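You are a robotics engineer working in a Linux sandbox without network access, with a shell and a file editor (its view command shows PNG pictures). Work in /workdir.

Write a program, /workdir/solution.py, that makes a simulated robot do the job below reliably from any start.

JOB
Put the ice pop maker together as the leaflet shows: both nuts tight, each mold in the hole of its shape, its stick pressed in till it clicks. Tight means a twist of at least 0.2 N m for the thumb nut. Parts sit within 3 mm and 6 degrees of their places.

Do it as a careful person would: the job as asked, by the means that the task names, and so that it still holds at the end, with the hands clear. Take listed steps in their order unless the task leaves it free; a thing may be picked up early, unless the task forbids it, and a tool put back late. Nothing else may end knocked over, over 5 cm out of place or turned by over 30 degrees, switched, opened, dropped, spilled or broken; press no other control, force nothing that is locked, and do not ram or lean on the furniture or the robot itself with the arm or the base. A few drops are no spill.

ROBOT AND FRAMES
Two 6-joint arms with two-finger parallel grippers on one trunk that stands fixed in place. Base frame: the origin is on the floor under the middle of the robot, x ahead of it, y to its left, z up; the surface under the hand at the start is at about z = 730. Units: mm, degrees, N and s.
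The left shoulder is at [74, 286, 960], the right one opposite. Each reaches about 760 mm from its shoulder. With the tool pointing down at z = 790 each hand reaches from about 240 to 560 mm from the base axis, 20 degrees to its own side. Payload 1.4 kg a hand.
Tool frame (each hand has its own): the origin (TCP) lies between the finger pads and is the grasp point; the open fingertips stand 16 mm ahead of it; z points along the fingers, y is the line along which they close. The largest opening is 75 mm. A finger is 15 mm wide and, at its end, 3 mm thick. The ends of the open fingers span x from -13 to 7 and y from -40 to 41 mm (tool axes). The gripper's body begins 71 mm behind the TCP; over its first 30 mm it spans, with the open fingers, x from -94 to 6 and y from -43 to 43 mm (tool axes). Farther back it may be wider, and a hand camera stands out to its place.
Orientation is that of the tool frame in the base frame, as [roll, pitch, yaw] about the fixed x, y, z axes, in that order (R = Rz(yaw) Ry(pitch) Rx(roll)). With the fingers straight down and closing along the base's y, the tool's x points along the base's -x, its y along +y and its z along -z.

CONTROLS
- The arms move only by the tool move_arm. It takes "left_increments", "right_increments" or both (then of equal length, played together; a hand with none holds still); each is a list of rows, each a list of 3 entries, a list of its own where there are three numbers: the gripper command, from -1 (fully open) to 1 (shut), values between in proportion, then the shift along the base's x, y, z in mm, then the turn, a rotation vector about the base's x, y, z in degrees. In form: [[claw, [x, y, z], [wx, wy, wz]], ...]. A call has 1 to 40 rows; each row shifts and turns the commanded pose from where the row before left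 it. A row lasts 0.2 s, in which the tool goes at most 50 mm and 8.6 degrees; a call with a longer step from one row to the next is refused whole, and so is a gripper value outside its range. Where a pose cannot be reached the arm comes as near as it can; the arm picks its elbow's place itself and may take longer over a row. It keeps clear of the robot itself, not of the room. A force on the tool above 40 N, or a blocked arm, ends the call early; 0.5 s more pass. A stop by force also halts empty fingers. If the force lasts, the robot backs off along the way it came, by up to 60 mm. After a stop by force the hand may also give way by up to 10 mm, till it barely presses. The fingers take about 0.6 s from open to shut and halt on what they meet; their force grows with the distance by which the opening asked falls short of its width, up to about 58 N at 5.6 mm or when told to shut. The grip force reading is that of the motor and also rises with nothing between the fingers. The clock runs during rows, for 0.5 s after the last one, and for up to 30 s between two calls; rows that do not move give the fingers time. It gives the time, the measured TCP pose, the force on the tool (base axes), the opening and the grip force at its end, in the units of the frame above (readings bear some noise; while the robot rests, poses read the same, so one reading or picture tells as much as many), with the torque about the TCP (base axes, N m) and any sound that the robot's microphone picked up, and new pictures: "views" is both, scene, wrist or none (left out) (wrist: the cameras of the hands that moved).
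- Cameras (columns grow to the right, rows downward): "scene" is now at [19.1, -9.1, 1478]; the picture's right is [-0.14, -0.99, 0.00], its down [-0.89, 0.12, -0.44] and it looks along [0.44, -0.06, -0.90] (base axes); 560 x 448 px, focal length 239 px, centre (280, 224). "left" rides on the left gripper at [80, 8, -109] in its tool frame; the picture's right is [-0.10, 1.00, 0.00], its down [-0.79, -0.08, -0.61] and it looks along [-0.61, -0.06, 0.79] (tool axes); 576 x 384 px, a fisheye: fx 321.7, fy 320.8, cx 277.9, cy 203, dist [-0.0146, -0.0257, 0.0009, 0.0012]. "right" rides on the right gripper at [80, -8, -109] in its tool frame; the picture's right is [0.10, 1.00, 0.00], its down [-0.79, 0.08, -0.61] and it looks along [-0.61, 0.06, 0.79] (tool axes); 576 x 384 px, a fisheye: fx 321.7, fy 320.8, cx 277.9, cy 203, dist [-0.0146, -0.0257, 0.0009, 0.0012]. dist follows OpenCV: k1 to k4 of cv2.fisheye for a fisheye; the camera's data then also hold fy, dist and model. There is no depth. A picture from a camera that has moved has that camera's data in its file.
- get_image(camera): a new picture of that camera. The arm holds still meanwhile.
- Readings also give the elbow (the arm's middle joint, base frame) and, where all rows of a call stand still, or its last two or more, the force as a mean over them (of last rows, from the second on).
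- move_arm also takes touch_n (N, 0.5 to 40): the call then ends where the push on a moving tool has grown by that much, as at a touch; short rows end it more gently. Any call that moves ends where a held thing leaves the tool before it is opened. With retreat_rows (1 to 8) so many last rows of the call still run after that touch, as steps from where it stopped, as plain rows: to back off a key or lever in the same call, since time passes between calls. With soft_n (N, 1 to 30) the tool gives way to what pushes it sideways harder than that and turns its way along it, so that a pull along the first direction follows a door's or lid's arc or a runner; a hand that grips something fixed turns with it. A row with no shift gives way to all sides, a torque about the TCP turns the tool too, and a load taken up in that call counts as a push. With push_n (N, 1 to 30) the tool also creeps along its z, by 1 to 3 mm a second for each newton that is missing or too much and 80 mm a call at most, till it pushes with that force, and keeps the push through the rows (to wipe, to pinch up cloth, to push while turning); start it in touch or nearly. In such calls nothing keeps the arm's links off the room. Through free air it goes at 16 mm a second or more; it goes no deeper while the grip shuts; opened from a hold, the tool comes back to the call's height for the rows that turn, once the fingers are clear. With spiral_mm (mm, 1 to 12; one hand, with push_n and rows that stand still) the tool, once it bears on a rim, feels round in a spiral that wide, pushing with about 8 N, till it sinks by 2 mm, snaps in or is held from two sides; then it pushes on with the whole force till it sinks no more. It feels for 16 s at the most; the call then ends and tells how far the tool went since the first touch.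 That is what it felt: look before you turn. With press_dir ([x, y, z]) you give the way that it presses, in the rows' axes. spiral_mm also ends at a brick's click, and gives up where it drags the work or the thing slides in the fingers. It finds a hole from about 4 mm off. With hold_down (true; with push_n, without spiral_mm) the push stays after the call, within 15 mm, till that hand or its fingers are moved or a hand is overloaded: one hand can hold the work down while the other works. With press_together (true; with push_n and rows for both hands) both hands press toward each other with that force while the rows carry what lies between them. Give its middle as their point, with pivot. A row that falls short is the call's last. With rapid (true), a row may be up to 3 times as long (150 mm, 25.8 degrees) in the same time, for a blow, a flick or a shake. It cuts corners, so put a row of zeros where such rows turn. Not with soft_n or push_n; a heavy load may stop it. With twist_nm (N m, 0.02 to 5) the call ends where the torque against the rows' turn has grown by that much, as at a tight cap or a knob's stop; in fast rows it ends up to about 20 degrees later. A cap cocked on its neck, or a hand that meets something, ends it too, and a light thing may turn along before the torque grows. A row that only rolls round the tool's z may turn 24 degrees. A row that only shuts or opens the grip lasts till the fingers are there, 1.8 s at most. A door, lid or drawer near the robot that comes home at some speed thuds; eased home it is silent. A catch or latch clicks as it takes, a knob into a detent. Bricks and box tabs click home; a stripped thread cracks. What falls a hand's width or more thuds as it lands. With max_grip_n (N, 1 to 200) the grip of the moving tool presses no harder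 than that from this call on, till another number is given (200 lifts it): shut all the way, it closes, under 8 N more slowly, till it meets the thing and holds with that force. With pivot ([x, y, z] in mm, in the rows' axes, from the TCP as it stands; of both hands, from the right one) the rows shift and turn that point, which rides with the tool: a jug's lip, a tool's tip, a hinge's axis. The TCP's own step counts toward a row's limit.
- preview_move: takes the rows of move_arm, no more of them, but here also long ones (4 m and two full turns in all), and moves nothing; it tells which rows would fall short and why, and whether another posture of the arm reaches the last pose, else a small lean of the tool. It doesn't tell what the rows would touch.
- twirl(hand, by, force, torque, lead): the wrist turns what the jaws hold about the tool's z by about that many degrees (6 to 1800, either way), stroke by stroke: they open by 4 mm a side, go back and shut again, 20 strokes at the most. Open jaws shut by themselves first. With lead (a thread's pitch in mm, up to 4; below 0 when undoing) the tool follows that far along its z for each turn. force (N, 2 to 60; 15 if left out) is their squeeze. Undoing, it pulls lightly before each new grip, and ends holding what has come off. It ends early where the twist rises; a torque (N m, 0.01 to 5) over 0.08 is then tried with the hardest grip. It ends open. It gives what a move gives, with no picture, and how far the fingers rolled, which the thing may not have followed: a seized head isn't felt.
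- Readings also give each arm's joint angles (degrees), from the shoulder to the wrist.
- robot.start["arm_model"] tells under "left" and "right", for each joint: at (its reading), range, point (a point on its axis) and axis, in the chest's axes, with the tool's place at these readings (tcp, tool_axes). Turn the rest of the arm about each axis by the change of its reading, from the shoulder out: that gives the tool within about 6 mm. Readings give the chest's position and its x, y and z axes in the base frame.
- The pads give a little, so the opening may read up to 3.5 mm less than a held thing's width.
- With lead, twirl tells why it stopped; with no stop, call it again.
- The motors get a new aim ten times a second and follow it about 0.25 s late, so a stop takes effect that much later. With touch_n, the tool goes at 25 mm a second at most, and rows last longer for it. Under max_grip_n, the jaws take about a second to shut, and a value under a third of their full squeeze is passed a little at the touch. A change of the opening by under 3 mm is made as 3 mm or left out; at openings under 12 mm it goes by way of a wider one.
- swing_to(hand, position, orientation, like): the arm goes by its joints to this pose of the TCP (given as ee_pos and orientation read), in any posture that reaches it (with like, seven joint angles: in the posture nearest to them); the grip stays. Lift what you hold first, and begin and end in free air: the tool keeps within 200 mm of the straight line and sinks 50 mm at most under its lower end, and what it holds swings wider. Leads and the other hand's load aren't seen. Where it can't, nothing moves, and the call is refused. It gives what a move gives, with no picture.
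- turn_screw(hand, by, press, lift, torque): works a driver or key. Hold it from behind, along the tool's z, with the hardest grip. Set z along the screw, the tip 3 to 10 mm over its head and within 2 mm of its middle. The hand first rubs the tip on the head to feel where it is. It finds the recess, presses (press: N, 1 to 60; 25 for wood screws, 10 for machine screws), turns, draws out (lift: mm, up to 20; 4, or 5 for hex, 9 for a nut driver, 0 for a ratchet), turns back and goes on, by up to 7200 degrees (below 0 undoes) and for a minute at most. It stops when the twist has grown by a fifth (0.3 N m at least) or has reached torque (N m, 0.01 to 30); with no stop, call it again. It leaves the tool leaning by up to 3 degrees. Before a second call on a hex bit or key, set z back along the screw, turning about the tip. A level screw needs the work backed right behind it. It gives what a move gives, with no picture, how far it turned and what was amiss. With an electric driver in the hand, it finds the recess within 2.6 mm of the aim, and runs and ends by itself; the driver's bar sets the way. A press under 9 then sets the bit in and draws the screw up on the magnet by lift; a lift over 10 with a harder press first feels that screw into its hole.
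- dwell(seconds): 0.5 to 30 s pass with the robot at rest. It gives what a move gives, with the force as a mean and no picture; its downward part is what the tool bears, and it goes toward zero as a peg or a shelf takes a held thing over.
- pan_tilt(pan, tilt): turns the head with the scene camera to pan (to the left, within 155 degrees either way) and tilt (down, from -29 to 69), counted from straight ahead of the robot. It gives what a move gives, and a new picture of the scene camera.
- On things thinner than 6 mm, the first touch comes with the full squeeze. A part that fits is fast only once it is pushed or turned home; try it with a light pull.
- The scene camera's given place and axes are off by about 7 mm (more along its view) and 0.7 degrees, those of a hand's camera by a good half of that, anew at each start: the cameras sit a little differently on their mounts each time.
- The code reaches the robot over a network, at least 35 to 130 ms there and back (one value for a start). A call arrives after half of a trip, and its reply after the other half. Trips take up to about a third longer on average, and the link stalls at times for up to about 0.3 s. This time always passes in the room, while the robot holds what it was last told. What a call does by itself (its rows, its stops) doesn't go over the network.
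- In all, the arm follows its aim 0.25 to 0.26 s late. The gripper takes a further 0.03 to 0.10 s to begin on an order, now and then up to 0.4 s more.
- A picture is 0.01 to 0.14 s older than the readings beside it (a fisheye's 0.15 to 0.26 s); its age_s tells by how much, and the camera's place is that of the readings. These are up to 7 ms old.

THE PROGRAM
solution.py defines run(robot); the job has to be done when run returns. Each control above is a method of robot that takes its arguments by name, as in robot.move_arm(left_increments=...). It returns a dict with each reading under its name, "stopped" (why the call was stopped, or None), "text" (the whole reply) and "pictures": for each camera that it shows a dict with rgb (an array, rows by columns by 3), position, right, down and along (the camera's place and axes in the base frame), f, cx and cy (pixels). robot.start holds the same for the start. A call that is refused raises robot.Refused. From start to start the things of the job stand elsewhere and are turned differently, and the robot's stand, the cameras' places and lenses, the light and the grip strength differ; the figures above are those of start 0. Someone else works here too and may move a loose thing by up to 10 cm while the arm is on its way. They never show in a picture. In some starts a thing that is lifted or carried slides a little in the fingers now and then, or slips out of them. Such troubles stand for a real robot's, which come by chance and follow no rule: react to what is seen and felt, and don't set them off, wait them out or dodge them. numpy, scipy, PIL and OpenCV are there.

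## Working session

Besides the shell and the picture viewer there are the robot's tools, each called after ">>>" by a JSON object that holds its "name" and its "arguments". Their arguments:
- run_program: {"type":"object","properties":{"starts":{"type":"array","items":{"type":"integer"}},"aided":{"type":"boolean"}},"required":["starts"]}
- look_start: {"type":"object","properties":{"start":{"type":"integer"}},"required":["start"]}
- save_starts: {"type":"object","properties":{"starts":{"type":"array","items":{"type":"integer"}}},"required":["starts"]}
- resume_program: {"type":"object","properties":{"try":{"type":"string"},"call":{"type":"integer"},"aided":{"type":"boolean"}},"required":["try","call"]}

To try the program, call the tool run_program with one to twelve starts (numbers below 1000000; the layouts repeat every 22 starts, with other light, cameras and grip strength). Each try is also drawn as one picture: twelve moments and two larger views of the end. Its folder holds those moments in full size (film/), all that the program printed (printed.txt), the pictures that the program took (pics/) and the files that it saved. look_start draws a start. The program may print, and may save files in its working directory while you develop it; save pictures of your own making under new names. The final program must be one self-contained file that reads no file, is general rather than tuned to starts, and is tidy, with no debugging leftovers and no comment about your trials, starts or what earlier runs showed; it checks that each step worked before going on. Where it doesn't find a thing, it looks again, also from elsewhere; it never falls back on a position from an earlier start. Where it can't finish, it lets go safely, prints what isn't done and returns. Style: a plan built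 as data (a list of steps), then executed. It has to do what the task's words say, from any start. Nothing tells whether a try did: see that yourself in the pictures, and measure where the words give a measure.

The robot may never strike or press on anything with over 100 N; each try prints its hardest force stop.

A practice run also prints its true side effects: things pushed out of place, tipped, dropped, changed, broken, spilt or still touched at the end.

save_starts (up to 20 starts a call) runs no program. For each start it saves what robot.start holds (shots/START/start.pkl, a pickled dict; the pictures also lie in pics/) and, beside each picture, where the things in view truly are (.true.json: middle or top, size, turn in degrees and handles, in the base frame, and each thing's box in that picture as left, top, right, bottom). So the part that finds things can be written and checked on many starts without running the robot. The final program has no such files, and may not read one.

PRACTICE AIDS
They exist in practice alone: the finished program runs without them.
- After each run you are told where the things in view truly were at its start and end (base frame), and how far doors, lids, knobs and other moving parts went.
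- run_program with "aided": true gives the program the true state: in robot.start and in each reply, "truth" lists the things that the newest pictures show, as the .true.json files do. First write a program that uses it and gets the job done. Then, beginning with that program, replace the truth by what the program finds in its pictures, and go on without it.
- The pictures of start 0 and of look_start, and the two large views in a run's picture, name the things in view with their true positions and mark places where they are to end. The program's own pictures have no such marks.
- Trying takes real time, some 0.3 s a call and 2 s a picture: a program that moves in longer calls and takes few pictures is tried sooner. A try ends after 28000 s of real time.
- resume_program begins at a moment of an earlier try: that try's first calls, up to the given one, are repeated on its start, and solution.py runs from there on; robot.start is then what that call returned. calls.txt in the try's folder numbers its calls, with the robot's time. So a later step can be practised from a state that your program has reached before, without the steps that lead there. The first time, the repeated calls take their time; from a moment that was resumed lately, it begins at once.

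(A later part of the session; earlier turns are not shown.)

```bash
cd /workdir && cat src/a_geom.py src/b_shapes.py src/b_things.py src/c_camera.py
```

```text
"""Assembles the ice pop maker: stands, plate, nuts, molds and sticks, in the leaflet's order.

Every picture refines one estimate of the arms' errors and of the parts' poses, by fitting models
of the parts to their edges. Grasps and paths are chosen against that estimate.
Units are mm, degrees and N; a pose is a 4 x 4 matrix.
"""
import collections
import contextlib
import copy
import functools
import itertools
import math

import cv2
import numpy as np
from scipy.spatial import ConvexHull
from scipy.spatial.distance import cdist
from scipy.spatial.transform import Rotation

# ------------------------------------------------------------------ poses and arm kinematics

RAD = math.pi / 180
X, Y, Z = np.eye(3)
DOWN = np.diag([-1.0, 1.0, -1.0])
HANDS = ("left", "right")
SIDE = {"left": -1, "right": 1}
OTHER = {"left": "right", "right": "left"}
ARM_FOOT = {hand: np.array([60.0, -300.0 * side, 960.0]) for hand, side in SIDE.items()}
JOINT_RANGE = np.array([[-148, 173], [-30, 118], [2, 160], [-88, 88], [2, 178], [-118, 118]], float)
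UPPER_ARM, FOREARM, WRIST = 264.0, np.array([245.0, 0.0, 60.0]), 74.0
WRIST_TO_TCP = np.array([44.0, 0.0, 166.3])
FULL_OPEN = 75.0


def norm(v):
    return np.sqrt(np.einsum("...i,...i", v, v))


def unit(v):
    return v / np.maximum(norm(v), 1e-12)[..., None]


def skew(v):
    return np.array([[0.0, -v[2], v[1]], [v[2], 0.0, -v[0]], [-v[1], v[0], 0.0]])


def turn(rotation_vector):
    return cv2.Rodrigues(np.asarray(rotation_vector, float) * RAD)[0]


def turn_of(R):
    return Rotation.from_matrix(R).as_rotvec(degrees=True)


def rot(axis, degrees):
    """Turns about a unit axis, for one angle or an array of them."""
    a, K = np.asarray(degrees, float)[..., None, None] * RAD, skew(axis)
    return np.eye(3) + np.sin(a) * K + (1 - np.cos(a)) * (K @ K)


def pose(R=np.eye(3), at=(0, 0, 0)):
    T = np.zeros(np.broadcast_shapes(np.shape(R)[:-2], np.shape(at)[:-1]) + (4, 4))
    T[..., :3, :3], T[..., :3, 3], T[..., 3, 3] = R, at, 1
    return T


def invert(T):
    R = np.swapaxes(T[..., :3, :3], -1, -2)
    return pose(R, -(R @ T[..., :3, 3:])[..., 0])


def apply(T, points):
    """Points (3, or n x 3) as moved by a pose, or by each of an array of poses."""
    points = np.asarray(points, float)
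    if points.ndim == 1:
        return T[..., :3, :3] @ points + T[..., :3, 3]
    return points @ np.swapaxes(T[..., :3, :3], -1, -2) + T[..., None, :3, 3]


def shifted(T, by):
    return pose(T[..., :3, :3], T[..., :3, 3] + by)


def twist(change, about=np.zeros(3)):
    """The pose that shifts by change[:3] and turns by change[3:] about a point."""
    R = turn(change[3:])
    return pose(R, change[:3] + about - R @ about)


def carried(change_about, about):
    """The matrix that restates a small shift and turn about one point as one about another."""
    return np.block([[np.eye(3), skew(change_about - about) * RAD], [np.zeros((3, 3)), np.eye(3)]])


def in_axes(R):
    return np.kron(np.eye(2), R)


def gap(A, B):
    """The shift and the turn that lead from pose A to pose B."""
    return B[:3, 3] - A[:3, 3], turn_of(B[:3, :3] @ A[:3, :3].T)


def between(A, B, mm, degrees):
    """Poses along the straight way from A to B, B included, at most mm and degrees apart."""
    shift, rotation = gap(A, B)
    n = max(1, math.ceil(max(norm(shift) / mm, norm(rotation) / degrees)))
    return [pose(turn(rotation * i / n) @ A[:3, :3], A[:3, 3] + shift * i / n) for i in range(1, n + 1)]


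def angle(a, b):
    return math.degrees(math.acos(np.clip(unit(a) @ unit(b), -1, 1)))


def azimuth(v):
    return math.degrees(math.atan2(v[1], v[0]))


def links(hand, q):
    """At joint angles q (... x 6): the tool's pose, a point on each joint's axis, and the axes."""
    side = SIDE[hand]
    swing, lift, elbow, bend, lean, roll = np.moveaxis(q, -1, 0)
    R1 = rot(Z, side * swing)
    R4 = R1 @ rot(Y, lift + elbow + bend - 180)
    tool = R4 @ rot(X, -side * (lean - 90)) @ rot(Z, -side * roll) @ DOWN
    steps = [ARM_FOOT[hand] + 0 * R1[..., 0], 20 * R1[..., 0], UPPER_ARM * (R1 @ rot(Y, lift))[..., 2],
             R1 @ rot(Y, lift + elbow - 90) @ FOREARM, -WRIST * R4[..., 2], 0 * R1[..., 0]]
    points = np.cumsum(np.stack(steps, -2), -2)
    axes = np.stack([side * R1[..., 2], *[R1[..., 1]] * 3, -side * R4[..., 0], side * tool[..., 2]], -2)
    return pose(tool, points[..., 5, :] + tool @ WRIST_TO_TCP), points, axes


def joints(hand, T):
    """Joint angles for tool poses (... x 4 x 4), and the degrees left to the nearest limit."""
    side, R = SIDE[hand], T[..., :3, :3]
    wrist = T[..., :3, 3] - R @ WRIST_TO_TCP - ARM_FOOT[hand]
    swing = np.arctan2(wrist[..., 1], wrist[..., 0])
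    c, s = np.cos(swing)[..., None], np.sin(swing)[..., None]
    M = R @ DOWN
    out, across, up = c * M[..., 0, :] + s * M[..., 1, :], c * M[..., 1, :] - s * M[..., 0, :], M[..., 2, :]
    pitch = np.arctan2(out[..., 2], up[..., 2])
    lean = np.arcsin(np.clip(-across[..., 2], -1, 1))
    roll = np.arctan2(across[..., 0], across[..., 1])
    reach = np.hypot(wrist[..., 0], wrist[..., 1]) + WRIST * np.sin(pitch) - 20
    rise = wrist[..., 2] + WRIST * np.cos(pitch)
    fore = norm(FOREARM)
    cosine = (reach ** 2 + rise ** 2 - UPPER_ARM ** 2 - fore ** 2) / (2 * UPPER_ARM * fore)
    bend = np.arccos(np.clip(cosine, -1, 1))
    lift = np.arctan2(reach, rise) - np.arctan2(fore * np.sin(bend), UPPER_ARM + fore * np.cos(bend))
    elbow = bend + math.atan2(FOREARM[2], FOREARM[0])
    q = np.stack([side * swing, lift, elbow, (pitch - lift - elbow) % (2 * math.pi) - math.pi,
                  math.pi / 2 - side * lean, -side * roll], -1) / RAD
    room = np.minimum(q - JOINT_RANGE[:, 0], JOINT_RANGE[:, 1] - q).min(-1)
    return q, np.minimum(room, np.where(cosine < 1, bend / RAD - 14, -14 - 100 * (cosine - 1)))
# ------------------------------------------------------------------ shapes


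def ring(length, width, radius, z, centre=(0, 0)):
    """A level rectangle with rounded corners, anticlockwise."""
    radius = min(radius, length / 2, width / 2)
    count = 1 if radius == 0 else 8 if radius == length / 2 else 5
    arcs = []
    for k, (sx, sy) in enumerate(((1, 1), (-1, 1), (-1, -1), (1, -1))):
        a = (k + np.linspace(0, 1, count)) * math.pi / 2
        arcs.append(np.c_[sx * (length / 2 - radius) + radius * np.cos(a) + centre[0],
                          sy * (width / 2 - radius) + radius * np.sin(a) + centre[1], np.full(count, z)])
    points = np.vstack(arcs)
    return points[norm(points - np.roll(points, 1, 0)) > 1e-6]


def slab(length, width, low, high, radius=0, centre=(0, 0)):
    return np.vstack([ring(length, width, radius, low, centre), ring(length, width, radius, high, centre)])


def block(xs, ys, zs):
    return np.array(list(itertools.product(xs, ys, zs)), float)


def strew(a, b, step):
    """Points along the segment from a to b, and the share of a step that each stands for."""
    count = max(1, round(norm(b - a) / step))
    return a + (b - a) * ((np.arange(count) + 0.5) / count)[:, None], norm(b - a) / count / step


def scattered(points, count):
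    """The indices of so many points that lie far from each other."""
    chosen, apart = [], np.full(len(points), np.inf)
    for _ in range(count):
        chosen.append(apart.argmax())
        apart = np.minimum(apart, norm(points - points[chosen[-1]]))
    return chosen


class Solid:
    """A convex solid, given by its corners."""

    def __init__(self, corners):
        self.hull = ConvexHull(corners)
        self.corners = corners[self.hull.vertices]
        keep = np.unique(np.round(self.hull.equations / (1, 1, 1, 30), 3), axis=0, return_index=True)[1]
        self.normals, self.offsets = self.hull.equations[keep, :3], self.hull.equations[keep, 3]
        self.low, self.high = self.corners.min(0), self.corners.max(0)
        self.centre = (self.low + self.high) / 2
        self.radius = norm(self.corners - self.centre).max()

    def distance(self, points):
        return (points @ self.normals.T + self.offsets).max(-1)

    def skin(self, count):
        """Points spread evenly over the faces, and their normals."""
        triangles = self.hull.points[self.hull.simplices]
        sides = triangles[:, 1:] - triangles[:, :1]
        areas = np.cumsum(norm(np.cross(sides[:, 0], sides[:, 1])) / 2)
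        face = np.searchsorted(areas, (np.arange(count) + 0.5) / count * areas[-1])
        mix = np.arange(count)[:, None] * (0.754878, 0.569840) % 1
        mix = np.where(mix.sum(1, keepdims=True) > 1, 1 - mix, mix)
        return triangles[face, 0] + (mix[..., None] * sides[face]).sum(1), self.hull.equations[face, :3]

    def creases(self):
        hull = self.hull
        for face, (corners, neighbours) in enumerate(zip(hull.simplices, hull.neighbors)):
            for k, other in enumerate(neighbours):
                n1, n2 = hull.equations[face, :3], hull.equations[other, :3]
                if other > face and n1 @ n2 < 0.9995:
                    yield hull.points[corners[k - 1]], hull.points[corners[k - 2]], n1, n2


class Shape:
    """A union of convex solids. Rims outline pockets; holes go through the first solid."""

    def __init__(self, colour, solids, rims=(), holes=(), step=3.0, fitted=None):
        self.colour, self.step = colour, step
        self.solids = [Solid(corners) for corners in solids]
        self.corners = np.vstack([solid.corners for solid in self.solids])
        self.low, self.high = self.corners.min(0), self.corners.max(0)
        self.centre = (self.low + self.high) / 2
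        self.radius = norm(self.corners - self.centre).max()
        self.holes = [Solid(np.vstack([loop + 50 * Z, loop - 50 * Z])) for loop in holes]
        edges = [(k, *crease) for k, solid in enumerate(self.solids) for crease in solid.creases()]
        loops = [(loop, Z) for loop in (*rims, *holes)]
        loops += [(loop * (1, 1, 0) + self.solids[0].low * Z, -Z) for loop in holes]
        for loop, face in loops:
            edges += [(-1, a, b, face, unit(np.cross(Z, b - a))) for a, b in zip(loop, np.roll(loop, -1, 0))]
        rows = []
        for owner, a, b, n1, n2 in edges:
            points, share = strew(a, b, step)
            rows.append(np.c_[points, np.tile(np.r_[unit(b - a), n1, n2, share, owner], (len(points), 1))])
        rows = np.vstack(rows)
        for k, solid in enumerate(self.solids):
            rows = rows[(solid.distance(rows[:, :3]) > 0.05) | (rows[:, 13] == k) | (rows[:, 13] < 0)]
        self.outline = np.vstack([self.corners, rows[:, :3]])
        rows = rows[fitted(rows[:, :3])] if fitted else rows
        self.points, self.tangents, self.faces_a, self.faces_b = np.split(rows[:, :12], 4, axis=1)
        self.shares = rows[:, 12]

    @functools.lru_cache(maxsize=None)
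    def skin(self, count):
        """Points spread evenly over the outside, their normals, and the area that each stands for."""
        area = sum(solid.hull.area for solid in self.solids) / count / 12
        points, normals = map(np.vstack, zip(*(solid.skin(round(solid.hull.area / area)) for solid in self.solids)))
        outside = (self.distance(points + 0.2 * normals, 1) > 0) & (self.distance(points, 1) < 0.1)
        points, normals = points[outside], normals[outside]
        chosen = scattered(np.c_[points, 3 * normals], count)
        return points[chosen], normals[chosen], area * len(points) / count

    def probes(self):
        """The points of the edges by which nearness to other shapes is judged."""
        return self.outline[scattered(self.outline, 80 if self.radius < 110 else 220)]

    def depth(self, eye, rays, swell=-0.15):
        """How far unit rays from the eye go before they meet the shape."""
        depth = np.full(len(rays), np.inf)
        for k, solid in enumerate(self.solids):
            to_centre = solid.centre - eye
            i = np.flatnonzero(to_centre @ to_centre - (rays @ to_centre) ** 2 < (solid.radius + swell + 1) ** 2)
            if not len(i):
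                continue
            slope = rays[i] @ solid.normals.T
            cut = (swell - solid.normals @ eye - solid.offsets) / np.where(abs(slope) < 1e-9, 1e-9, slope)
            enter = np.where(slope < -1e-9, cut, 0).max(1).clip(0)
            leave = np.where(slope < -1e-9, np.inf, cut).min(1)
            hit = enter < leave
            i, enter, leave = i[hit], enter[hit], leave[hit]
            near, far = eye + rays[i] * enter[:, None], eye + rays[i] * leave[:, None]
            for hole in self.holes if k == 0 else ():
                enter[np.maximum(hole.distance(near), hole.distance(far)) < 0] = np.inf
            depth[i] = np.minimum(depth[i], enter)
        return depth

    def distance(self, points, within):
        """The distance of points from the shape, where that is less than within."""
        distance = np.full(len(points), float(within))
        for k, solid in enumerate(self.solids):
            i = np.flatnonzero(((points > solid.low - within) & (points < solid.high + within)).all(1))
            if len(i):
                own = solid.distance(points[i])
                for hole in self.holes if k == 0 else ():
                    own = np.maximum(own, -hole.distance(points[i]))
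                distance[i] = np.minimum(distance[i], own)
        return distance
# ------------------------------------------------------------------ the things and the robot

TABLE = 730.0
FORMS = {"round": ("red", 40, 40, 20), "square": ("yellow", 36, 36, 8), "flat": ("green", 48, 26, 8)}
HOLES = [(form, side * np.array([x, 43.0, 0])) for form, x in (("round", 66), ("square", 0), ("flat", -66))
         for side in (1, -1)]
STUD_X, SOCKET_FLOOR, SOCKET_TOP, STAND_TOP, STUD_TOP, PLATE_TOP = 118.0, 20.0, 35.0, 71.0, 88.0, 5.0
COLLAR, MOLD_TOP, PLUG, CAP, STICK_TOP, NUT_TOP = 72.2, 89.0, 55.4, 62.4, 108.0, 18.5
BOARD_TOP, RACK_TOP = 8.0, 71.4
RACK_HOLES = [np.array([x, y, RACK_TOP]) for x in (-75, 0, 75) for y in (15, 90)]


def section(form, grown, z, centre=(0, 0)):
    length, width, radius = FORMS[form][1:]
    return ring(length + 2 * grown, width + 2 * grown, radius + grown, z, centre)


def loft(form, *levels):
    return np.vstack([section(form, grown, z) for grown, z in levels])


def mold_shape(form):
    solids = [loft(form, (-4.6, 0), (0, COLLAR)), loft(form, (0, COLLAR), (0, MOLD_TOP)),
              loft(form, (4, COLLAR), (4, COLLAR + 2.7))]
    return Shape(FORMS[form][0], solids, rims=[section(form, -2.1, MOLD_TOP)])


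def stick_shape(form):
    outline = [(7.6, CAP + 4)] + [(2.8 + 7.8 * math.cos(a), 99.9 + 7.8 * math.sin(a))
                                  for a in np.linspace(0, math.pi / 2, 5)]
    handle = np.vstack([block((-x, x), (-5.5, 5.5), (z,)) for x, z in outline])
    plug = loft(form, (-4.7, PLUG), (-3, PLUG + 2.5), (-3, CAP))
    return Shape(FORMS[form][0], [slab(10, 3, 0, PLUG), plug, loft(form, (2, CAP), (2, CAP + 4)), handle])


def plate_shape():
    return Shape("white", [slab(272, 154, 0, PLATE_TOP, 12), slab(46, 10, PLATE_TOP, 22)],
                 rims=[ring(6.8, 6.8, 3.4, PLATE_TOP, (x, 0)) for x in (STUD_X, -STUD_X)],
                 holes=[section(form, 0.5, PLATE_TOP, at) for form, at in HOLES], step=4)


def base_shape():
    body = [ring(280 - 2 * inset, 160 - 2 * inset, max(7 - inset, 0.5), z)
            for inset, low in ((0, 9), (1.2, 4.5), (4.5, 1.2), (9, 0)) for z in (low, 22.5 - low)]
    sockets = [(x, 0) for x in (STUD_X, -STUD_X)]
    return Shape("sky", [np.vstack(body)] + [slab(21, 65, 22.5, SOCKET_TOP, 0, at) for at in sockets],
                 rims=[ring(14, 58, 0, SOCKET_TOP, at) for at in sockets])


def rack_shape():
    solids = [slab(288.5, 269, 0, BOARD_TOP), block((-110, 110), (-20, 125), (RACK_TOP - 4.5, RACK_TOP))]
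    solids += [block((102 * end, 110 * end), (-20, 125), (BOARD_TOP, RACK_TOP - 4.5)) for end in (1, -1)]
    solids += [slab(66.8, 22.5, BOARD_TOP, 20.4, 0, (x, -80)) for x in (0, 95)]
    return Shape("wood", solids, rims=[ring(14.6, 14.6, 7.3, RACK_TOP, at) for at in RACK_HOLES], step=5)


SHAPES = {
    "base": base_shape(),
    "plate": plate_shape(),
    "rack": rack_shape(),
    "board": Shape("wood", [slab(288.5, 278.5, 0, BOARD_TOP)]
                   + [slab(10, 120, BOARD_TOP, 20, 0, (x, 65)) for x in (100, -100)], step=5),
    "leaflet": Shape("white", [np.vstack([block((0, 4), (-210, 210), (2,)), block((157, 161), (-210, 210), (260,))])],
                     step=10),
    "platform": Shape("dark", [block((-80, 162), (-432, 432), (794, 859))], step=10,
                      fitted=lambda points: (points[:, 0] > 161) & (abs(points[:, 1]) < 400)),
    "stand": Shape("white", [slab(12.2, 56, 0, STAND_TOP), slab(5, 5, STAND_TOP, STUD_TOP, 2.5)]),
    "nut": Shape("blue", [slab(25, 25, 0, NUT_TOP, 12.5)]),
    **{form + " mold": mold_shape(form) for form in FORMS},
    **{form + " stick": stick_shape(form) for form in FORMS},
}
FIXTURES = ("leaflet", "platform")
PARTS = [kind for kind in SHAPES if kind not in ("base", "rack", "board", "plate", *FIXTURES)]
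SHAPES["assembly"] = Shape("white", [slab(272, 154, 22, 96, 12), slab(184, 130, 96, 158, 12)], step=8)


def finger_shape(side):
    """A finger in the tool's frame, its pad in the plane y = 0."""
    levels = [block(xs, (side * inner, side * outer), (z,)) for z, xs, inner, outer in (
        (15.5, (-4.5, 5.8), 0, 2.6), (12.5, (-8.5, 5.9), 0, 3.3), (-7.6, (-23, 5.1), 0, 7.2),
        (-33, (-53.2, 7), 3.1, 14.8), (-47, (-85, 7.5), 4, 21), (-66, (-94, 8), 4, 23))]
    return Shape("dark", [np.vstack(pair) for pair in zip(levels, levels[1:])], step=1.5)


ARM_BALL, UPPER_BALLS = 44.0, 10
FINGERS = {side: finger_shape(side) for side in (1, -1)}
PALM = Shape("dark", [block((-94, 6), (-44, 44), (-84, -58)), block((-94, -74), (-20, 20), (-106, -84)),
                      slab(60, 60, -170, -84, 30, (-44, 0))], step=8)
CAMERA = Shape("dark", [block((62, 96), (-25, 25), (-134, -99)), block((-20, 62), (-16, 16), (-128, -108))], step=8)
MAST = Shape("dark", [slab(80, 80, 860, 1500, 40, (-26, 0))], step=50)


def arm_balls(hand, q):
    """The centres of balls that fill an arm, each of radius ARM_BALL."""
    _, points, axes = links(hand, q)
    foot, shoulder, elbow, bend, wrist, _ = np.moveaxis(points, -2, 0)
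    along = unit(bend - elbow)
    knuckle = elbow + 58 * np.cross(along, axes[..., 1, :]) + 14 * along
    spans = ((foot - 60 * Z, shoulder, 2), (shoulder, elbow, 8), (elbow, knuckle, 2), (knuckle, bend, 8),
             (bend, wrist, 3), (wrist, wrist + 45 * SIDE[hand] * axes[..., 4, :], 2))
    return np.concatenate([np.linspace(a, b, count, axis=-2) for a, b, count in spans], -2)
# ------------------------------------------------------------------ pictures and edges

# For each colour: a feature that is high on it (u and v are red less green and green less blue,
# as shares of their sum), the least value that it has on the thing, and its least drop at the outline.
COLOURS = {
    "red": (lambda u, v, light: u - 0.6 * abs(v), 0.12, 0.08),
    "green": (lambda u, v, light: np.minimum(-u, v), 0.06, 0.07),
    "yellow": (lambda u, v, light: v - 0.3 * u.clip(0) + 2 * (u + 0.02).clip(None, 0), 0.165, 0.06),
    "blue": (lambda u, v, light: 0.6 * u.clip(None, 0) - v, 0.06, 0.04),
    "sky": (lambda u, v, light: -u - 2 * v.clip(0), 0.06, 0.05),
    "white": (lambda u, v, light: 0.3 * np.minimum(light, 0.35) - abs(u) - 0.4 * abs(v), 0.048, 0.022),
    "wood": (lambda u, v, light: v - 0.5 * abs(u) + 0.04 * light, 0.068, 0.03),
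    "dark": (lambda u, v, light: -0.4 * light - abs(u) - abs(v), -0.26, 0.06),
}
FAR = 1e5


def feature(colour, rgb):
    red, green, blue = np.moveaxis(rgb, -1, 0)
    total = red + green + blue + 12
    return COLOURS[colour][0]((red - green) / total, (green - blue) / total, total / 777)


def ramp(value, low, high):
    return np.clip((value - low) / (high - low), 0, 1)


def sample(image, pixels, how=cv2.INTER_LINEAR):
    """The image's values at an array of pixels (rows x columns x 2)."""
    return cv2.remap(image, pixels.astype(np.float32), None, how, borderMode=cv2.BORDER_REPLICATE)


class Picture:
    """A picture with its lens; T is the camera's pose."""

    def __init__(self, name, data):
        self.name, self.rgb = name, data["rgb"].astype(np.float32)
        self.focal = np.array([data["f"], data.get("fy", data["f"])])
        self.middle = np.array([data["cx"], data["cy"]])
        self.lens = data.get("dist")
        self.size = np.array(self.rgb.shape[1::-1])
        R = Rotation.from_matrix(np.c_[data["right"], data["down"], data["along"]]).as_matrix()
        self.told = self.T = pose(R, data["position"])
        self.cover = np.full(self.rgb.shape[:2], FAR, np.float32)

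    def bent(self, a):
        k, square = self.lens, a * a
        return a * (1 + square * (k[0] + square * (k[1] + square * (k[2] + square * k[3]))))

    def pixels(self, points):
        p = (points - self.T[:3, 3]) @ self.T[:3, :3]
        if self.lens is None:
            return p[..., :2] / np.maximum(p[..., 2:], 1) * self.focal + self.middle
        off = np.hypot(p[..., 0], p[..., 1]) + 1e-9
        scale = self.bent(np.minimum(np.arctan2(off, p[..., 2]), 1.5)) / off
        return p[..., :2] * scale[..., None] * self.focal + self.middle

    def rays(self, pixels):
        flat = (pixels - self.middle) / self.focal
        if self.lens is None:
            return unit(np.c_[flat, np.ones(len(flat))]) @ self.T[:3, :3].T
        a = off = norm(flat) + 1e-9
        for _ in range(8):
            a = a + off - self.bent(a)
        return np.c_[flat * (np.sin(a) / off)[:, None], np.cos(a)] @ self.T[:3, :3].T

    def at_height(self, pixels, z):
        rays = self.rays(pixels)
        return self.T[:3, 3] + rays * ((z - self.T[2, 3]) / np.minimum(rays[:, 2], -1e-3))[:, None]

    def hide(self, clouds, margin):
        """Notes that convex pieces of the robot, each a cloud of points, hide what lies behind them."""
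        for cloud in clouds:
            cloud = cloud[unit(cloud - self.T[:3, 3]) @ self.T[:3, 2] > 0.1]
            if len(cloud) > 2:
                outline = cv2.convexHull(self.pixels(cloud).clip(-2000, 2000).round().astype(np.int32))
                mask = cv2.fillConvexPoly(np.zeros(self.cover.shape, np.uint8), outline, 1)
                mask = cv2.polylines(mask, [outline], True, 1, 2 * margin) > 0
                self.cover[mask] = np.minimum(self.cover[mask], norm(cloud - self.T[:3, 3]).min())

    def shows(self, pixels, distances):
        """Whether what lies that far off at these pixels is in the picture and not behind the robot."""
        inside = ((pixels > 4) & (pixels < self.size - 5)).all(-1)
        if self.lens is not None:
            inside &= norm((pixels - self.middle) / self.focal) < 0.98
        whole = np.clip(pixels + 0.5, 0, self.size - 1).astype(int)
        return inside & (self.cover[whole[..., 1], whole[..., 0]] > distances)


def depth_of(shape, T, eye, rays):
    """How far rays from the eye go before they meet a shape at pose T."""
    depth = np.full(len(rays), np.inf)
    to_centre = apply(T, shape.centre) - eye
    near = to_centre @ to_centre - (rays @ to_centre) ** 2 < (shape.radius + 1) ** 2
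    if near.any():
        depth[near] = shape.depth(apply(invert(T), eye), rays[near] @ T[:3, :3])
    return depth


class Edges:
    """The edges of a shape that a picture should show: outlines, and borders of lit top faces."""

    def __init__(self, picture, shape, T, others):
        self.picture, self.shape = picture, shape
        eye = picture.T[:3, 3]
        to_eye = apply(invert(T), eye) - shape.points
        front_a, front_b = (to_eye * shape.faces_a).sum(1) > 0, (to_eye * shape.faces_b).sum(1) > 0
        up_a, up_b = shape.faces_a @ T[2, :3], shape.faces_b @ T[2, :3]
        outline = front_a != front_b
        lit = (np.maximum(up_a * front_a, up_b * front_b) > 0.8) & (abs(up_a - up_b) > 0.6)
        i = np.flatnonzero(outline | lit)
        points = apply(T, shape.points[i])
        shown = picture.shows(picture.pixels(points), norm(points - eye))
        i, points = i[shown], points[shown]
        distance, rays = norm(points - eye), unit(points - eye)
        darker = (shape.faces_a[i] - shape.faces_b[i]) * np.sign(up_b - up_a)[i, None]
        away = np.where(outline[i, None], shape.faces_a[i] + shape.faces_b[i], darker) @ T[:3, :3].T
        across = np.cross(rays, shape.tangents[i] @ T[:3, :3].T)
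        spacing = norm(across) * shape.shares[i] * shape.step * picture.focal[0] / distance
        across = unit(across) * np.sign((across * away).sum(1))[:, None]
        outer = unit(rays + across * 2.5 / picture.focal[0])
        seen = depth_of(shape, T, eye, rays) > distance - 1.5
        behind = depth_of(shape, T, eye, outer)
        alike = np.isfinite(behind)
        for other, T_other in others:
            j = np.flatnonzero(seen)
            both = depth_of(other, T_other, eye, np.vstack([rays[j], outer[j]])).reshape(2, -1)
            seen[j] = (both[0] > distance[j] - 1.5) & (both[1] > distance[j] - 8)
            alike[j] = np.where(both[1] < behind[j], other.colour == shape.colour, alike[j])
            behind[j] = np.minimum(behind[j], both[1])
        by_colour = outline[i] & ~alike
        self.index, self.by_colour = i, by_colour
        self.across, self.weights = across @ T[:3, :3], np.minimum(spacing / 4, 1.0)
        self.keep(seen & (by_colour | lit[i]))

    def keep(self, which):
        self.index, self.by_colour = self.index[which], self.by_colour[which]
        self.across, self.weights = self.across[which], self.weights[which]

    def search(self, T, covariance, limit):
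        """Looks across each edge for steps of the right kind, as far as the pose is in doubt."""
        picture, shape = self.picture, self.shape
        points = apply(T, shape.points[self.index])
        pixels = picture.pixels(points)
        slopes = np.stack([picture.pixels(points + 0.01 * axis) - pixels for axis in (X, Y, Z)], 2) / 0.01
        along = unit((slopes @ (shape.tangents[self.index] @ T[:3, :3].T)[..., None])[..., 0])
        normal = along[:, ::-1] * (1, -1)
        normal *= np.sign((normal * (slopes @ (self.across @ T[:3, :3].T)[..., None])[..., 0]).sum(1))[:, None]
        slopes = (normal[..., None] * slopes).sum(1)
        J = self.jacobian = np.c_[slopes, np.cross(points - apply(T, shape.centre), slopes) * RAD, self.by_colour]
        self.reach = math.ceil(np.clip(2.2 * np.sqrt(np.percentile((J @ covariance * J).sum(1), 90)), 3, limit))
        offsets = np.arange(-self.reach - 2.5, self.reach + 2.6, 0.5)
        line = pixels[:, None] + normal[:, None] * offsets[:, None]
        rgb = sum(sample(picture.rgb, line + along[:, None] * aside, cv2.INTER_CUBIC) for aside in (-1.2, 0, 1.2)) / 3
        rgb = rgb.clip(0)
        step = rgb[:, 5:-3] - rgb[:, 3:-5]
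        strength = np.where(self.by_colour[:, None], norm(step), -step.sum(2) / math.sqrt(3))
        value, (least, drop) = feature(shape.colour, rgb), COLOURS[shape.colour][1:]
        inside, outside = value[:, 1:-9], value[:, 9:-1]
        gate = np.where(self.by_colour[:, None], ramp(inside - outside, drop / 2, drop), 1.0)
        gate *= ramp(np.maximum(inside, value[:, 3:-7]), least - drop / 2, least)
        gate *= picture.shows(line[:, 5:-5], norm(points - picture.T[:3, 3])[:, None])
        before, peak, after = strength[:, :-2], strength[:, 1:-1], strength[:, 2:]
        top = (peak > before) & (peak >= after)
        self.found = offsets[5:-5] + top * 0.25 * (before - after) / np.minimum(before - 2 * peak + after, -1e-6)
        self.trust = top * gate * ramp(peak, 3, 12) * (1 + peak / 30)
        best = np.argsort(-self.trust, axis=1)[:, :6]
        self.found, self.trust = np.take_along_axis(self.found, best, 1), np.take_along_axis(self.trust, best, 1)

    def match(self, expected, spread):
        """Where each edge most likely lies, given where it is expected, and its weight."""
        odds = self.trust * np.exp(-0.5 * ((self.found - expected[:, None]) / spread) ** 2)
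        total = odds.sum(1) + 1e-9
        return (odds * self.found).sum(1) / total, self.weights * total / (total + 0.25)
```

```bash
cd /workdir && cat src/d_world.py
```

```text
# ------------------------------------------------------------------ the estimate of arms and things

LEVEL = np.array([1, 1, 0, 0, 0, 1.0])
BALL = unit(block((-1, 0, 1), (-1, 0, 1), (-1, 0, 1))[np.arange(27) != 13])


def read_pose(reply, hand):
    R = Rotation.from_euler("xyz", reply[hand + "_orientation"], degrees=True).as_matrix()
    return pose(R, reply[hand + "_ee_pos"])


@functools.lru_cache(maxsize=None)
def clouds(shape):
    return [np.vstack([solid.corners, solid.skin(60)[0]]) for solid in shape.solids]


class Arm:
    """An arm's readings, and the errors that lie between them and the truth."""

    FOOT, ZERO, MOUNT, FLEX, PLAY, DRIFT = (slice(6 * k, 6 * k + 6) for k in range(6))
    TYPICAL = np.r_[np.zeros(18), 0, 0.04, 0.03, 0.28, 0.35, 0, 0.135, 0.17, 0.17, 0.14, 0.18, 0.05, np.zeros(6)]
    SPREAD = np.r_[9, 9, 9, 0.7, 0.7, 0.7, 1, 1.2, 1.2, 3, 3, 3, 3, 3, 3, 0.4, 0.4, 0.4,
                   0, 0.015, 0.02, 0.12, 0.2, 0, 0.04, 0.08, 0.08, 0.06, 0.06, 0.04, 0.04, 0.03, 0.04, 0.07, 0.07, 0.07]
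    BENDING = np.array([0.15, 0.15, 0.2, 0.35, 0.35, 0.35])
    MASSES = np.array([1.4, 1.0, 0.45, 0.4, 0.7])

    def __init__(self, hand, first, reply):
        self.hand, self.slot = hand, np.arange(first, first + 36)
        self.errors = self.TYPICAL.copy()
        self.q, self.slack = joints(hand, read_pose(reply, hand))[0], np.zeros(6)
        self.load, self.span = None, 0.0
        self.read(reply)

    def read(self, reply):
        """Takes a reply's readings; returns how far the joints went."""
        self.reading, self.opening = read_pose(reply, self.hand), reply[self.hand + "_gripper_width"]
        travel = joints(self.hand, self.reading)[0] - self.q
        self.q, self.slack = self.q + travel, np.clip(self.slack + travel / 0.135, -1, 1)
        return norm(travel)

    def strains(self, q, slack):
        """The torque of gravity on each joint, and the side of its play at which the joint rests."""
        T, points, axes = links(self.hand, q)
        centres = np.vstack([(points[1:5] + points[2:]) / 2, apply(T, (-40, 0, -90))])
        weights = np.triu(np.tile(self.MASSES, (6, 1)), -1) * 9.81e-3
        arms = weights @ centres - weights.sum(1)[:, None] * points
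        torques = axes[:, 1] * arms[:, 0] - axes[:, 0] * arms[:, 1]
        side = np.tanh(torques / 0.1)
        return torques, side - (1 - abs(side)) * slack

    def bias(self, q, slack):
        torques, side = self.strains(q, slack)
        e = self.errors
        return e[self.ZERO] + e[self.DRIFT] + e[self.FLEX] * torques + e[self.PLAY] * side

    @property
    def foot(self):
        return twist(self.errors[self.FOOT], ARM_FOOT[self.hand])

    def true(self, q, slack):
        return self.foot @ links(self.hand, q + self.bias(q, slack))[0]

    @property
    def T(self):
        return self.true(self.q, self.slack)

    def nearly(self, q):
        """The tool's true poses at some joint readings, near enough for planning."""
        return self.foot @ links(self.hand, q + self.offset)[0]

    def balls(self, q):
        return apply(self.foot, arm_balls(self.hand, q + self.offset).reshape(-1, 3)).reshape(*q.shape[:-1], -1, 3)

    @property
    def offset(self):
        return self.bias(self.q, self.slack)

    def solve(self, T):
        """The joint readings, near enough for planning, at which the tool is truly at T, and their room."""
        q, room = joints(self.hand, invert(self.foot) @ T)
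        q = q - self.offset
        return q, np.minimum(room, np.minimum(q - JOINT_RANGE[:, 0], JOINT_RANGE[:, 1] - q).min(-1))

    def reading_for(self, T):
        """What the arm will read when its tool has gone from here to the true pose T."""
        true = joints(self.hand, invert(self.foot) @ T)[0]
        way = true - self.q - self.bias(self.q, self.slack)
        slack = np.clip(self.slack + way / 0.06, -1, 1)
        return links(self.hand, true - self.bias(self.q + way, slack))[0]

    def jacobian(self, about):
        """How the errors shift and turn the tool, about a point."""
        _, points, axes = links(self.hand, self.q + self.errors[self.ZERO])
        each = np.c_[np.cross(axes, about - points) * RAD, axes].T
        torques, side = self.strains(self.q, self.slack)
        return np.hstack([carried(ARM_FOOT[self.hand], about), each, np.zeros((6, 6)), each * torques, each * side, each])

    def fingers(self):
        return [(FINGERS[side], self.T @ pose(at=Y * side * self.opening / 2)) for side in (1, -1)]


class Body:
    """A thing at pose T. While a hand holds it, grip is its pose in the tool's frame.

    Evidence is how much of its edges the last pictures should show, support the share that they did show.
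    Once it is built in, home names its place.
    """

    def __init__(self, kind, slot):
        self.kind, self.shape, self.slot = kind, SHAPES[kind], slot
        self.T, self.arm, self.grip = np.eye(4), None, None
        self.support = self.evidence = self.bore = 0.0
        self.doubted, self.home = False, None

    @property
    def centre(self):
        return apply(self.T, self.shape.centre)


class World:
    """Arms, scene camera and things, with the covariance of their errors (a Kalman filter)."""

    CAMERA = np.arange(72, 78)

    def __init__(self, reply):
        self.arms = {hand: Arm(hand, 36 * k, reply) for k, hand in enumerate(HANDS)}
        self.scene, self.bodies = np.zeros(6), []
        self.table, self.floor = np.array([[150.0, -700], [800, 700]]), TABLE
        self.casts = {name: [] for name in ("scene", *HANDS)}
        self.P = np.diag(np.r_[Arm.SPREAD, Arm.SPREAD, 5, 5, 8, 0.7, 0.7, 0.7] ** 2)
        self.add("platform", np.eye(4), np.array([1, 1, 2, 0.1, 0.1, 0.1]))

    def read(self, reply):
        for arm in self.arms.values():
            kept, i = math.exp(-arm.read(reply) / 20), arm.slot[Arm.DRIFT]
            arm.errors[Arm.DRIFT] *= kept
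            self.P[i] *= kept
            self.P[:, i] *= kept
            self.P[i, i] += (1 - kept ** 2) * Arm.SPREAD[Arm.DRIFT] ** 2
        self.refresh()

    def refresh(self):
        for body in self.bodies:
            if body.arm:
                body.T = body.arm.T @ body.grip

    def all(self, kind):
        return [body for body in self.bodies if kind in body.kind]

    def one(self, kind):
        return next(iter(self.all(kind)), None)

    def add(self, kind, T, spread):
        body = Body(kind, len(self.P) + np.arange(6))
        self.P = np.pad(self.P, (0, 6))
        self.bodies.append(body)
        self.put(body, T, spread)
        return body

    def remove(self, body):
        kept = np.setdiff1d(np.arange(len(self.P)), body.slot)
        self.P = self.P[np.ix_(kept, kept)]
        self.bodies.remove(body)
        for other in self.bodies:
            other.slot = np.searchsorted(kept, other.slot)

    def put(self, body, T, spread, arm=None, axes=np.eye(3), about=None):
        """Starts a thing's estimate anew, at rest or in an arm's hand."""
        if body.arm and body.arm.load is body:
            body.arm.load = None
        body.T, body.arm = T, arm
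        if arm:
            body.grip, arm.load, arm.span = invert(arm.T) @ T, body, arm.opening
        self.P[body.slot] = self.P[:, body.slot] = 0
        self.loosen([body], spread, axes, about)

    def pass_to(self, body, arm):
        """Notes that a thing rides with an arm from now on, or with none."""
        before = self.jacobian(body, body.centre)
        if body.arm and body.arm.load is body:
            body.arm.load = None
        body.arm = arm
        if arm:
            body.grip, arm.load, arm.span = invert(arm.T) @ body.T, body, arm.opening
        after, G = self.jacobian(body, body.centre), np.eye(len(self.P))
        G[body.slot] += np.linalg.solve(after[:, body.slot], before - after)
        self.P = G @ self.P @ G.T

    def tie(self, body, T, holder, spread, axes, about):
        """Takes in that an arm or a thing keeps a thing at T, give or take spread along and about some axes."""
        H = self.jacobian(body, about)
        if isinstance(holder, Arm):
            H[:, holder.slot] -= holder.jacobian(about)
        else:
            H -= self.jacobian(holder, about)
        way = T @ invert(body.T)
        self.learn(in_axes(axes.T) @ H, in_axes(axes.T) @ np.r_[apply(way, about) - about, turn_of(way[:3, :3])], spread)

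    def jolt(self, arm):
        """Allows that an arm bends under a load, or springs back from one."""
        i = arm.slot[Arm.DRIFT]
        self.P[i, i] += Arm.BENDING ** 2

    def loosen(self, bodies, spread, axes=np.eye(3), about=None):
        """Allows that things may have shifted and turned together by about that much."""
        G = np.zeros((len(self.P), 6))
        for body in bodies:
            lever = carried(bodies[0].centre if about is None else about, body.centre)
            G[body.slot] = in_axes(body.T[:3, :3].T) @ lever @ in_axes(axes) * spread
        self.P += G @ G.T

    def jacobian(self, body, about):
        """How the errors shift and turn a thing, about a point."""
        H = np.zeros((6, len(self.P)))
        H[:, body.slot] = carried(body.centre, about) @ in_axes(body.T[:3, :3])
        if body.arm:
            H[:, body.arm.slot] = body.arm.jacobian(about)
        return H

    def camera_jacobian(self, picture, about, moving=True):
        H, arm = np.zeros((6, len(self.P))), self.arms.get(picture.name)
        if arm and moving:
            H[:, arm.slot] = arm.jacobian(about)
        slot = arm.slot[Arm.MOUNT] if arm else self.CAMERA
        H[:, slot] = carried(picture.T[:3, 3], about) @ in_axes(picture.T[:3, :3])
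        return H

    def correct(self, change):
        for arm in self.arms.values():
            arm.errors += change[arm.slot]
        self.scene += change[self.CAMERA]
        for body in self.bodies:
            own = twist(change[body.slot], body.shape.centre)
            body.T = body.T @ own
            if body.arm:
                body.grip = body.grip @ own
        self.refresh()

    def learn(self, H, surprise, noise):
        """Takes in that H times the errors is known to be surprise, give or take noise."""
        gain = np.linalg.solve(H @ self.P @ H.T + np.diag(np.square(noise)), H @ self.P).T
        self.correct(gain @ surprise)
        self.P -= gain @ H @ self.P

    def picture(self, name, data):
        """A picture just taken, with the robot's own parts in it marked."""
        picture = Picture(name, data)
        if name in self.arms:
            arm = self.arms[name]
            picture.q, picture.slack, picture.tool = arm.q, arm.slack, arm.T
            picture.mount = invert(arm.reading) @ picture.told
        self.aim(picture)
        self.mask(picture)
        self.balance(picture)
        return picture

    def balance(self, picture):
        """Takes a camera's colour cast out, going by the robot's own grey parts."""
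        if picture.name in self.arms:
            patch = block((7,), np.linspace(8, 13, 5), np.linspace(-50, -28, 12))
            fingers = zip(self.arms[picture.name].fingers(), (1, -1))
            grey = np.vstack([apply(T, patch * (1, side, 1)) for (_, T), side in fingers])
        else:
            grey = block(np.linspace(60, 140, 8), np.linspace(-200, 200, 30), (859,))
        colours = sample(picture.rgb, picture.pixels(grey)[None])[0]
        self.casts[picture.name].append(np.median(colours / (colours.mean(1, keepdims=True) + 1e-3), 0))
        picture.rgb /= np.median(self.casts[picture.name], 0).clip(0.85, 1.15).astype(np.float32)

    def aim(self, picture):
        arm = self.arms.get(picture.name)
        if arm:
            picture.T = arm.true(picture.q, picture.slack) @ picture.mount @ twist(arm.errors[Arm.MOUNT])
        else:
            picture.T = picture.told @ twist(self.scene)

    def mask(self, picture):
        picture.cover[:] = FAR
        for arm in self.arms.values():
            own = arm.hand == picture.name
            pieces = arm.fingers() + [(PALM, arm.T), (CAMERA, arm.T)][:1 if own else 2]
            picture.hide([apply(T, cloud) for shape, T in pieces for cloud in clouds(shape)], 2 if own else 3)
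            if not own:
                picture.hide([centre + BALL * ARM_BALL for centre in arm.balls(arm.q)], 3)

    def sights(self, pictures, bodies, current, with_fingers):
        """For each thing in each picture: the thing, its edges, its pose, and how the errors move it there."""
        for picture in pictures:
            self.aim(picture)
            for body in bodies:
                others = [(other.shape, other.T) for other in self.bodies if other is not body]
                edges = Edges(picture, body.shape, body.T, others)
                if edges.weights.sum() > 4:
                    H = self.jacobian(body, body.centre)
                    yield body, edges, body.T, H - self.camera_jacobian(picture, body.centre) * current
            if with_fingers and picture.name in self.arms:
                for shape, T in self.arms[picture.name].fingers():
                    bare = copy.copy(picture)
                    bare.cover = np.full_like(picture.cover, FAR)
                    edges = Edges(bare, shape, T, [])
                    edges.keep(edges.by_colour & (shape.points[edges.index, 2] > -25))
                    yield None, edges, T, -self.camera_jacobian(picture, apply(T, shape.centre), moving=False)

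    def fit(self, pictures, bodies=None, current=True, with_fingers=False):
        """Refines the estimate by the edges in pictures; those that are not current leave the arms alone."""
        bodies = [body for body in self.bodies if body.kind != "leaflet"] if bodies is None else bodies
        total, limit, absent = np.zeros(len(self.P)), 40.0, []
        for body in bodies:
            body.support = body.evidence = 0.0
        for _ in range(6):
            sights = [sight for sight in self.sights(pictures, bodies, current, with_fingers) if sight[0] not in absent]
            if not sights:
                self.correct(-total)
                return
            H = np.vstack([np.vstack([sight[3], np.zeros(len(self.P))]) for sight in sights])
            own = [0.12, 0.12, 0.12, 0.12, 0.12, 0.12, 0.2] if current else [0.6, 0.6, 0.6, 0.3, 0.3, 0.3, 0.2]
            S = H @ self.P @ H.T + np.diag(np.tile(own, len(sights)) ** 2)
            blocks = [slice(7 * k, 7 * k + 7) for k in range(len(sights))]
            for (_, edges, T, _), k in zip(sights, blocks):
                edges.search(T, S[k, k], limit)
            pull, strength, supports = anneal([sight[1] for sight in sights], blocks, S, H @ total)
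            change = self.P @ H.T @ pull - total
            self.correct(change)
            total += change
            moved = max(abs(sight[1].jacobian @ (H[k] @ change)).max() for sight, k in zip(sights, blocks))
            for body in set(sight[0] for sight in sights) - {None}:
                mine = np.array([each for sight, each in zip(sights, supports) if sight[0] is body])
                body.support, body.evidence = mine[:, 0].sum() / mine[:, 1].sum(), mine[:, 1].sum()
            unseen = [body for body in bodies if body not in absent and body.evidence and body.support < 0.3]
            if limit < 40:
                absent += unseen
            if moved < 1.5 and not unseen:
                break
            limit = float(np.clip(moved, 3, limit / 2))
        self.P -= self.P @ H.T @ np.linalg.solve(np.eye(len(S)) + strength @ S, strength) @ H @ self.P
        self.P = (self.P + self.P.T) / 2
        for picture in pictures:
            self.aim(picture)

    def refit(self, pictures, body, spread):
        """Seeks the edges of a thing at rest farther off, and takes what is found if it matches well."""
        kept = body.T, body.support, body.evidence, self.P.copy()
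        self.put(body, body.T, spread)
        self.fit(pictures, [body], current=False)
        if body.support < 0.55 or body.evidence < kept[2] / 2:
            body.T, body.support, body.evidence, self.P = kept

    def visible(self, picture, points):
        eye = picture.T[:3, 3]
        distances, rays = norm(points - eye), unit(points - eye)
        seen = picture.shows(picture.pixels(points), distances)
        for body in self.bodies:
            seen &= depth_of(body.shape, body.T, eye, rays) > distances - 1.5
        return seen

    def coloured(self, picture, body):
        """The share of a thing's visible side that has its colour in a picture."""
        points = apply(body.T, body.shape.skin(120)[0])
        points = points[self.visible(picture, points)]
        if len(points) < 12:
            return 1.0
        least, drop = COLOURS[body.shape.colour][1:]
        values = feature(body.shape.colour, sample(picture.rgb, picture.pixels(points)[None]))
        return (values > least - drop / 3).mean()

    def watch(self, pictures):
        """Follows things that have shifted a little, and casts doubt on those that are gone."""
        for body in self.bodies:
            part = body.kind in PARTS
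            if body.kind in FIXTURES or body.evidence < (25 if part else 150) or body.support > 0.35:
                continue
            if not body.arm:
                self.refit(pictures, body, np.array([4, 4, 2, 4, 4, 6] if part else [12, 12, 0.5, 0.1, 0.1, 3]))
            if part and body.support < 0.3:
                body.doubted |= min(self.coloured(picture, body) for picture in pictures) < 0.6
            body.doubted |= body.support < 0.15 and not part

    def turn_up(self, pictures, nut):
        """Turns a nut's model over if the pictures show its bore on top; tells whether it did."""
        for picture in pictures:
            eye = apply(invert(nut.T), picture.T[:3, 3])
            under = eye[2] < NUT_TOP / 2
            height = 0 if under else NUT_TOP
            points = apply(nut.T, np.vstack([ring(2 * r, 2 * r, r, height) for r in (1, 3, 8)]))
            pixels_a_mm = abs(eye[2] - height) / (eye @ eye) * picture.focal[0]
            if pixels_a_mm > 0.35 and self.visible(picture, points).all():
                middle, inner, outer = sample(picture.rgb, picture.pixels(points)[None])[0, :, 2].reshape(3, -1)
                dark = min(middle.min(), inner.min()) < 0.62 * np.median(outer)
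                nut.bore += pixels_a_mm * (3 if dark else -1) * (1 if under else -1)
        if nut.bore < 0:
            self.put(nut, nut.T @ pose(rot(X, 180), NUT_TOP * Z), np.array([1, 1, 1, 2, 2, 2.0]))
            nut.bore *= -1
            return True
        return False


def anneal(all_edges, blocks, S, already):
    """Matches edges ever more strictly. S is the covariance of their shifts, already what was applied."""
    shift, strength, drive = np.zeros(len(S)), np.zeros_like(S), np.zeros(len(S))
    for share in np.linspace(0, 1, 9):
        supports = []
        for edges, k in zip(all_edges, blocks):
            J, spread = edges.jacobian, (0.55 * edges.reach) ** (1 - share) * 0.7 ** share
            found, weights = edges.match(J @ shift[k], spread)
            supports.append((weights.sum(), edges.weights.sum()))
            weights = weights * ramp(weights.sum() / edges.weights.sum(), 0.15, 0.5) / spread ** 2
            strength[k, k] = J.T @ (J * weights[:, None])
            drive[k] = J.T @ (weights * found) + strength[k, k] @ already[k]
        pull = np.linalg.solve(np.eye(len(S)) + strength @ S, drive)
        shift = S @ pull - already
    return pull, strength, supports
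```

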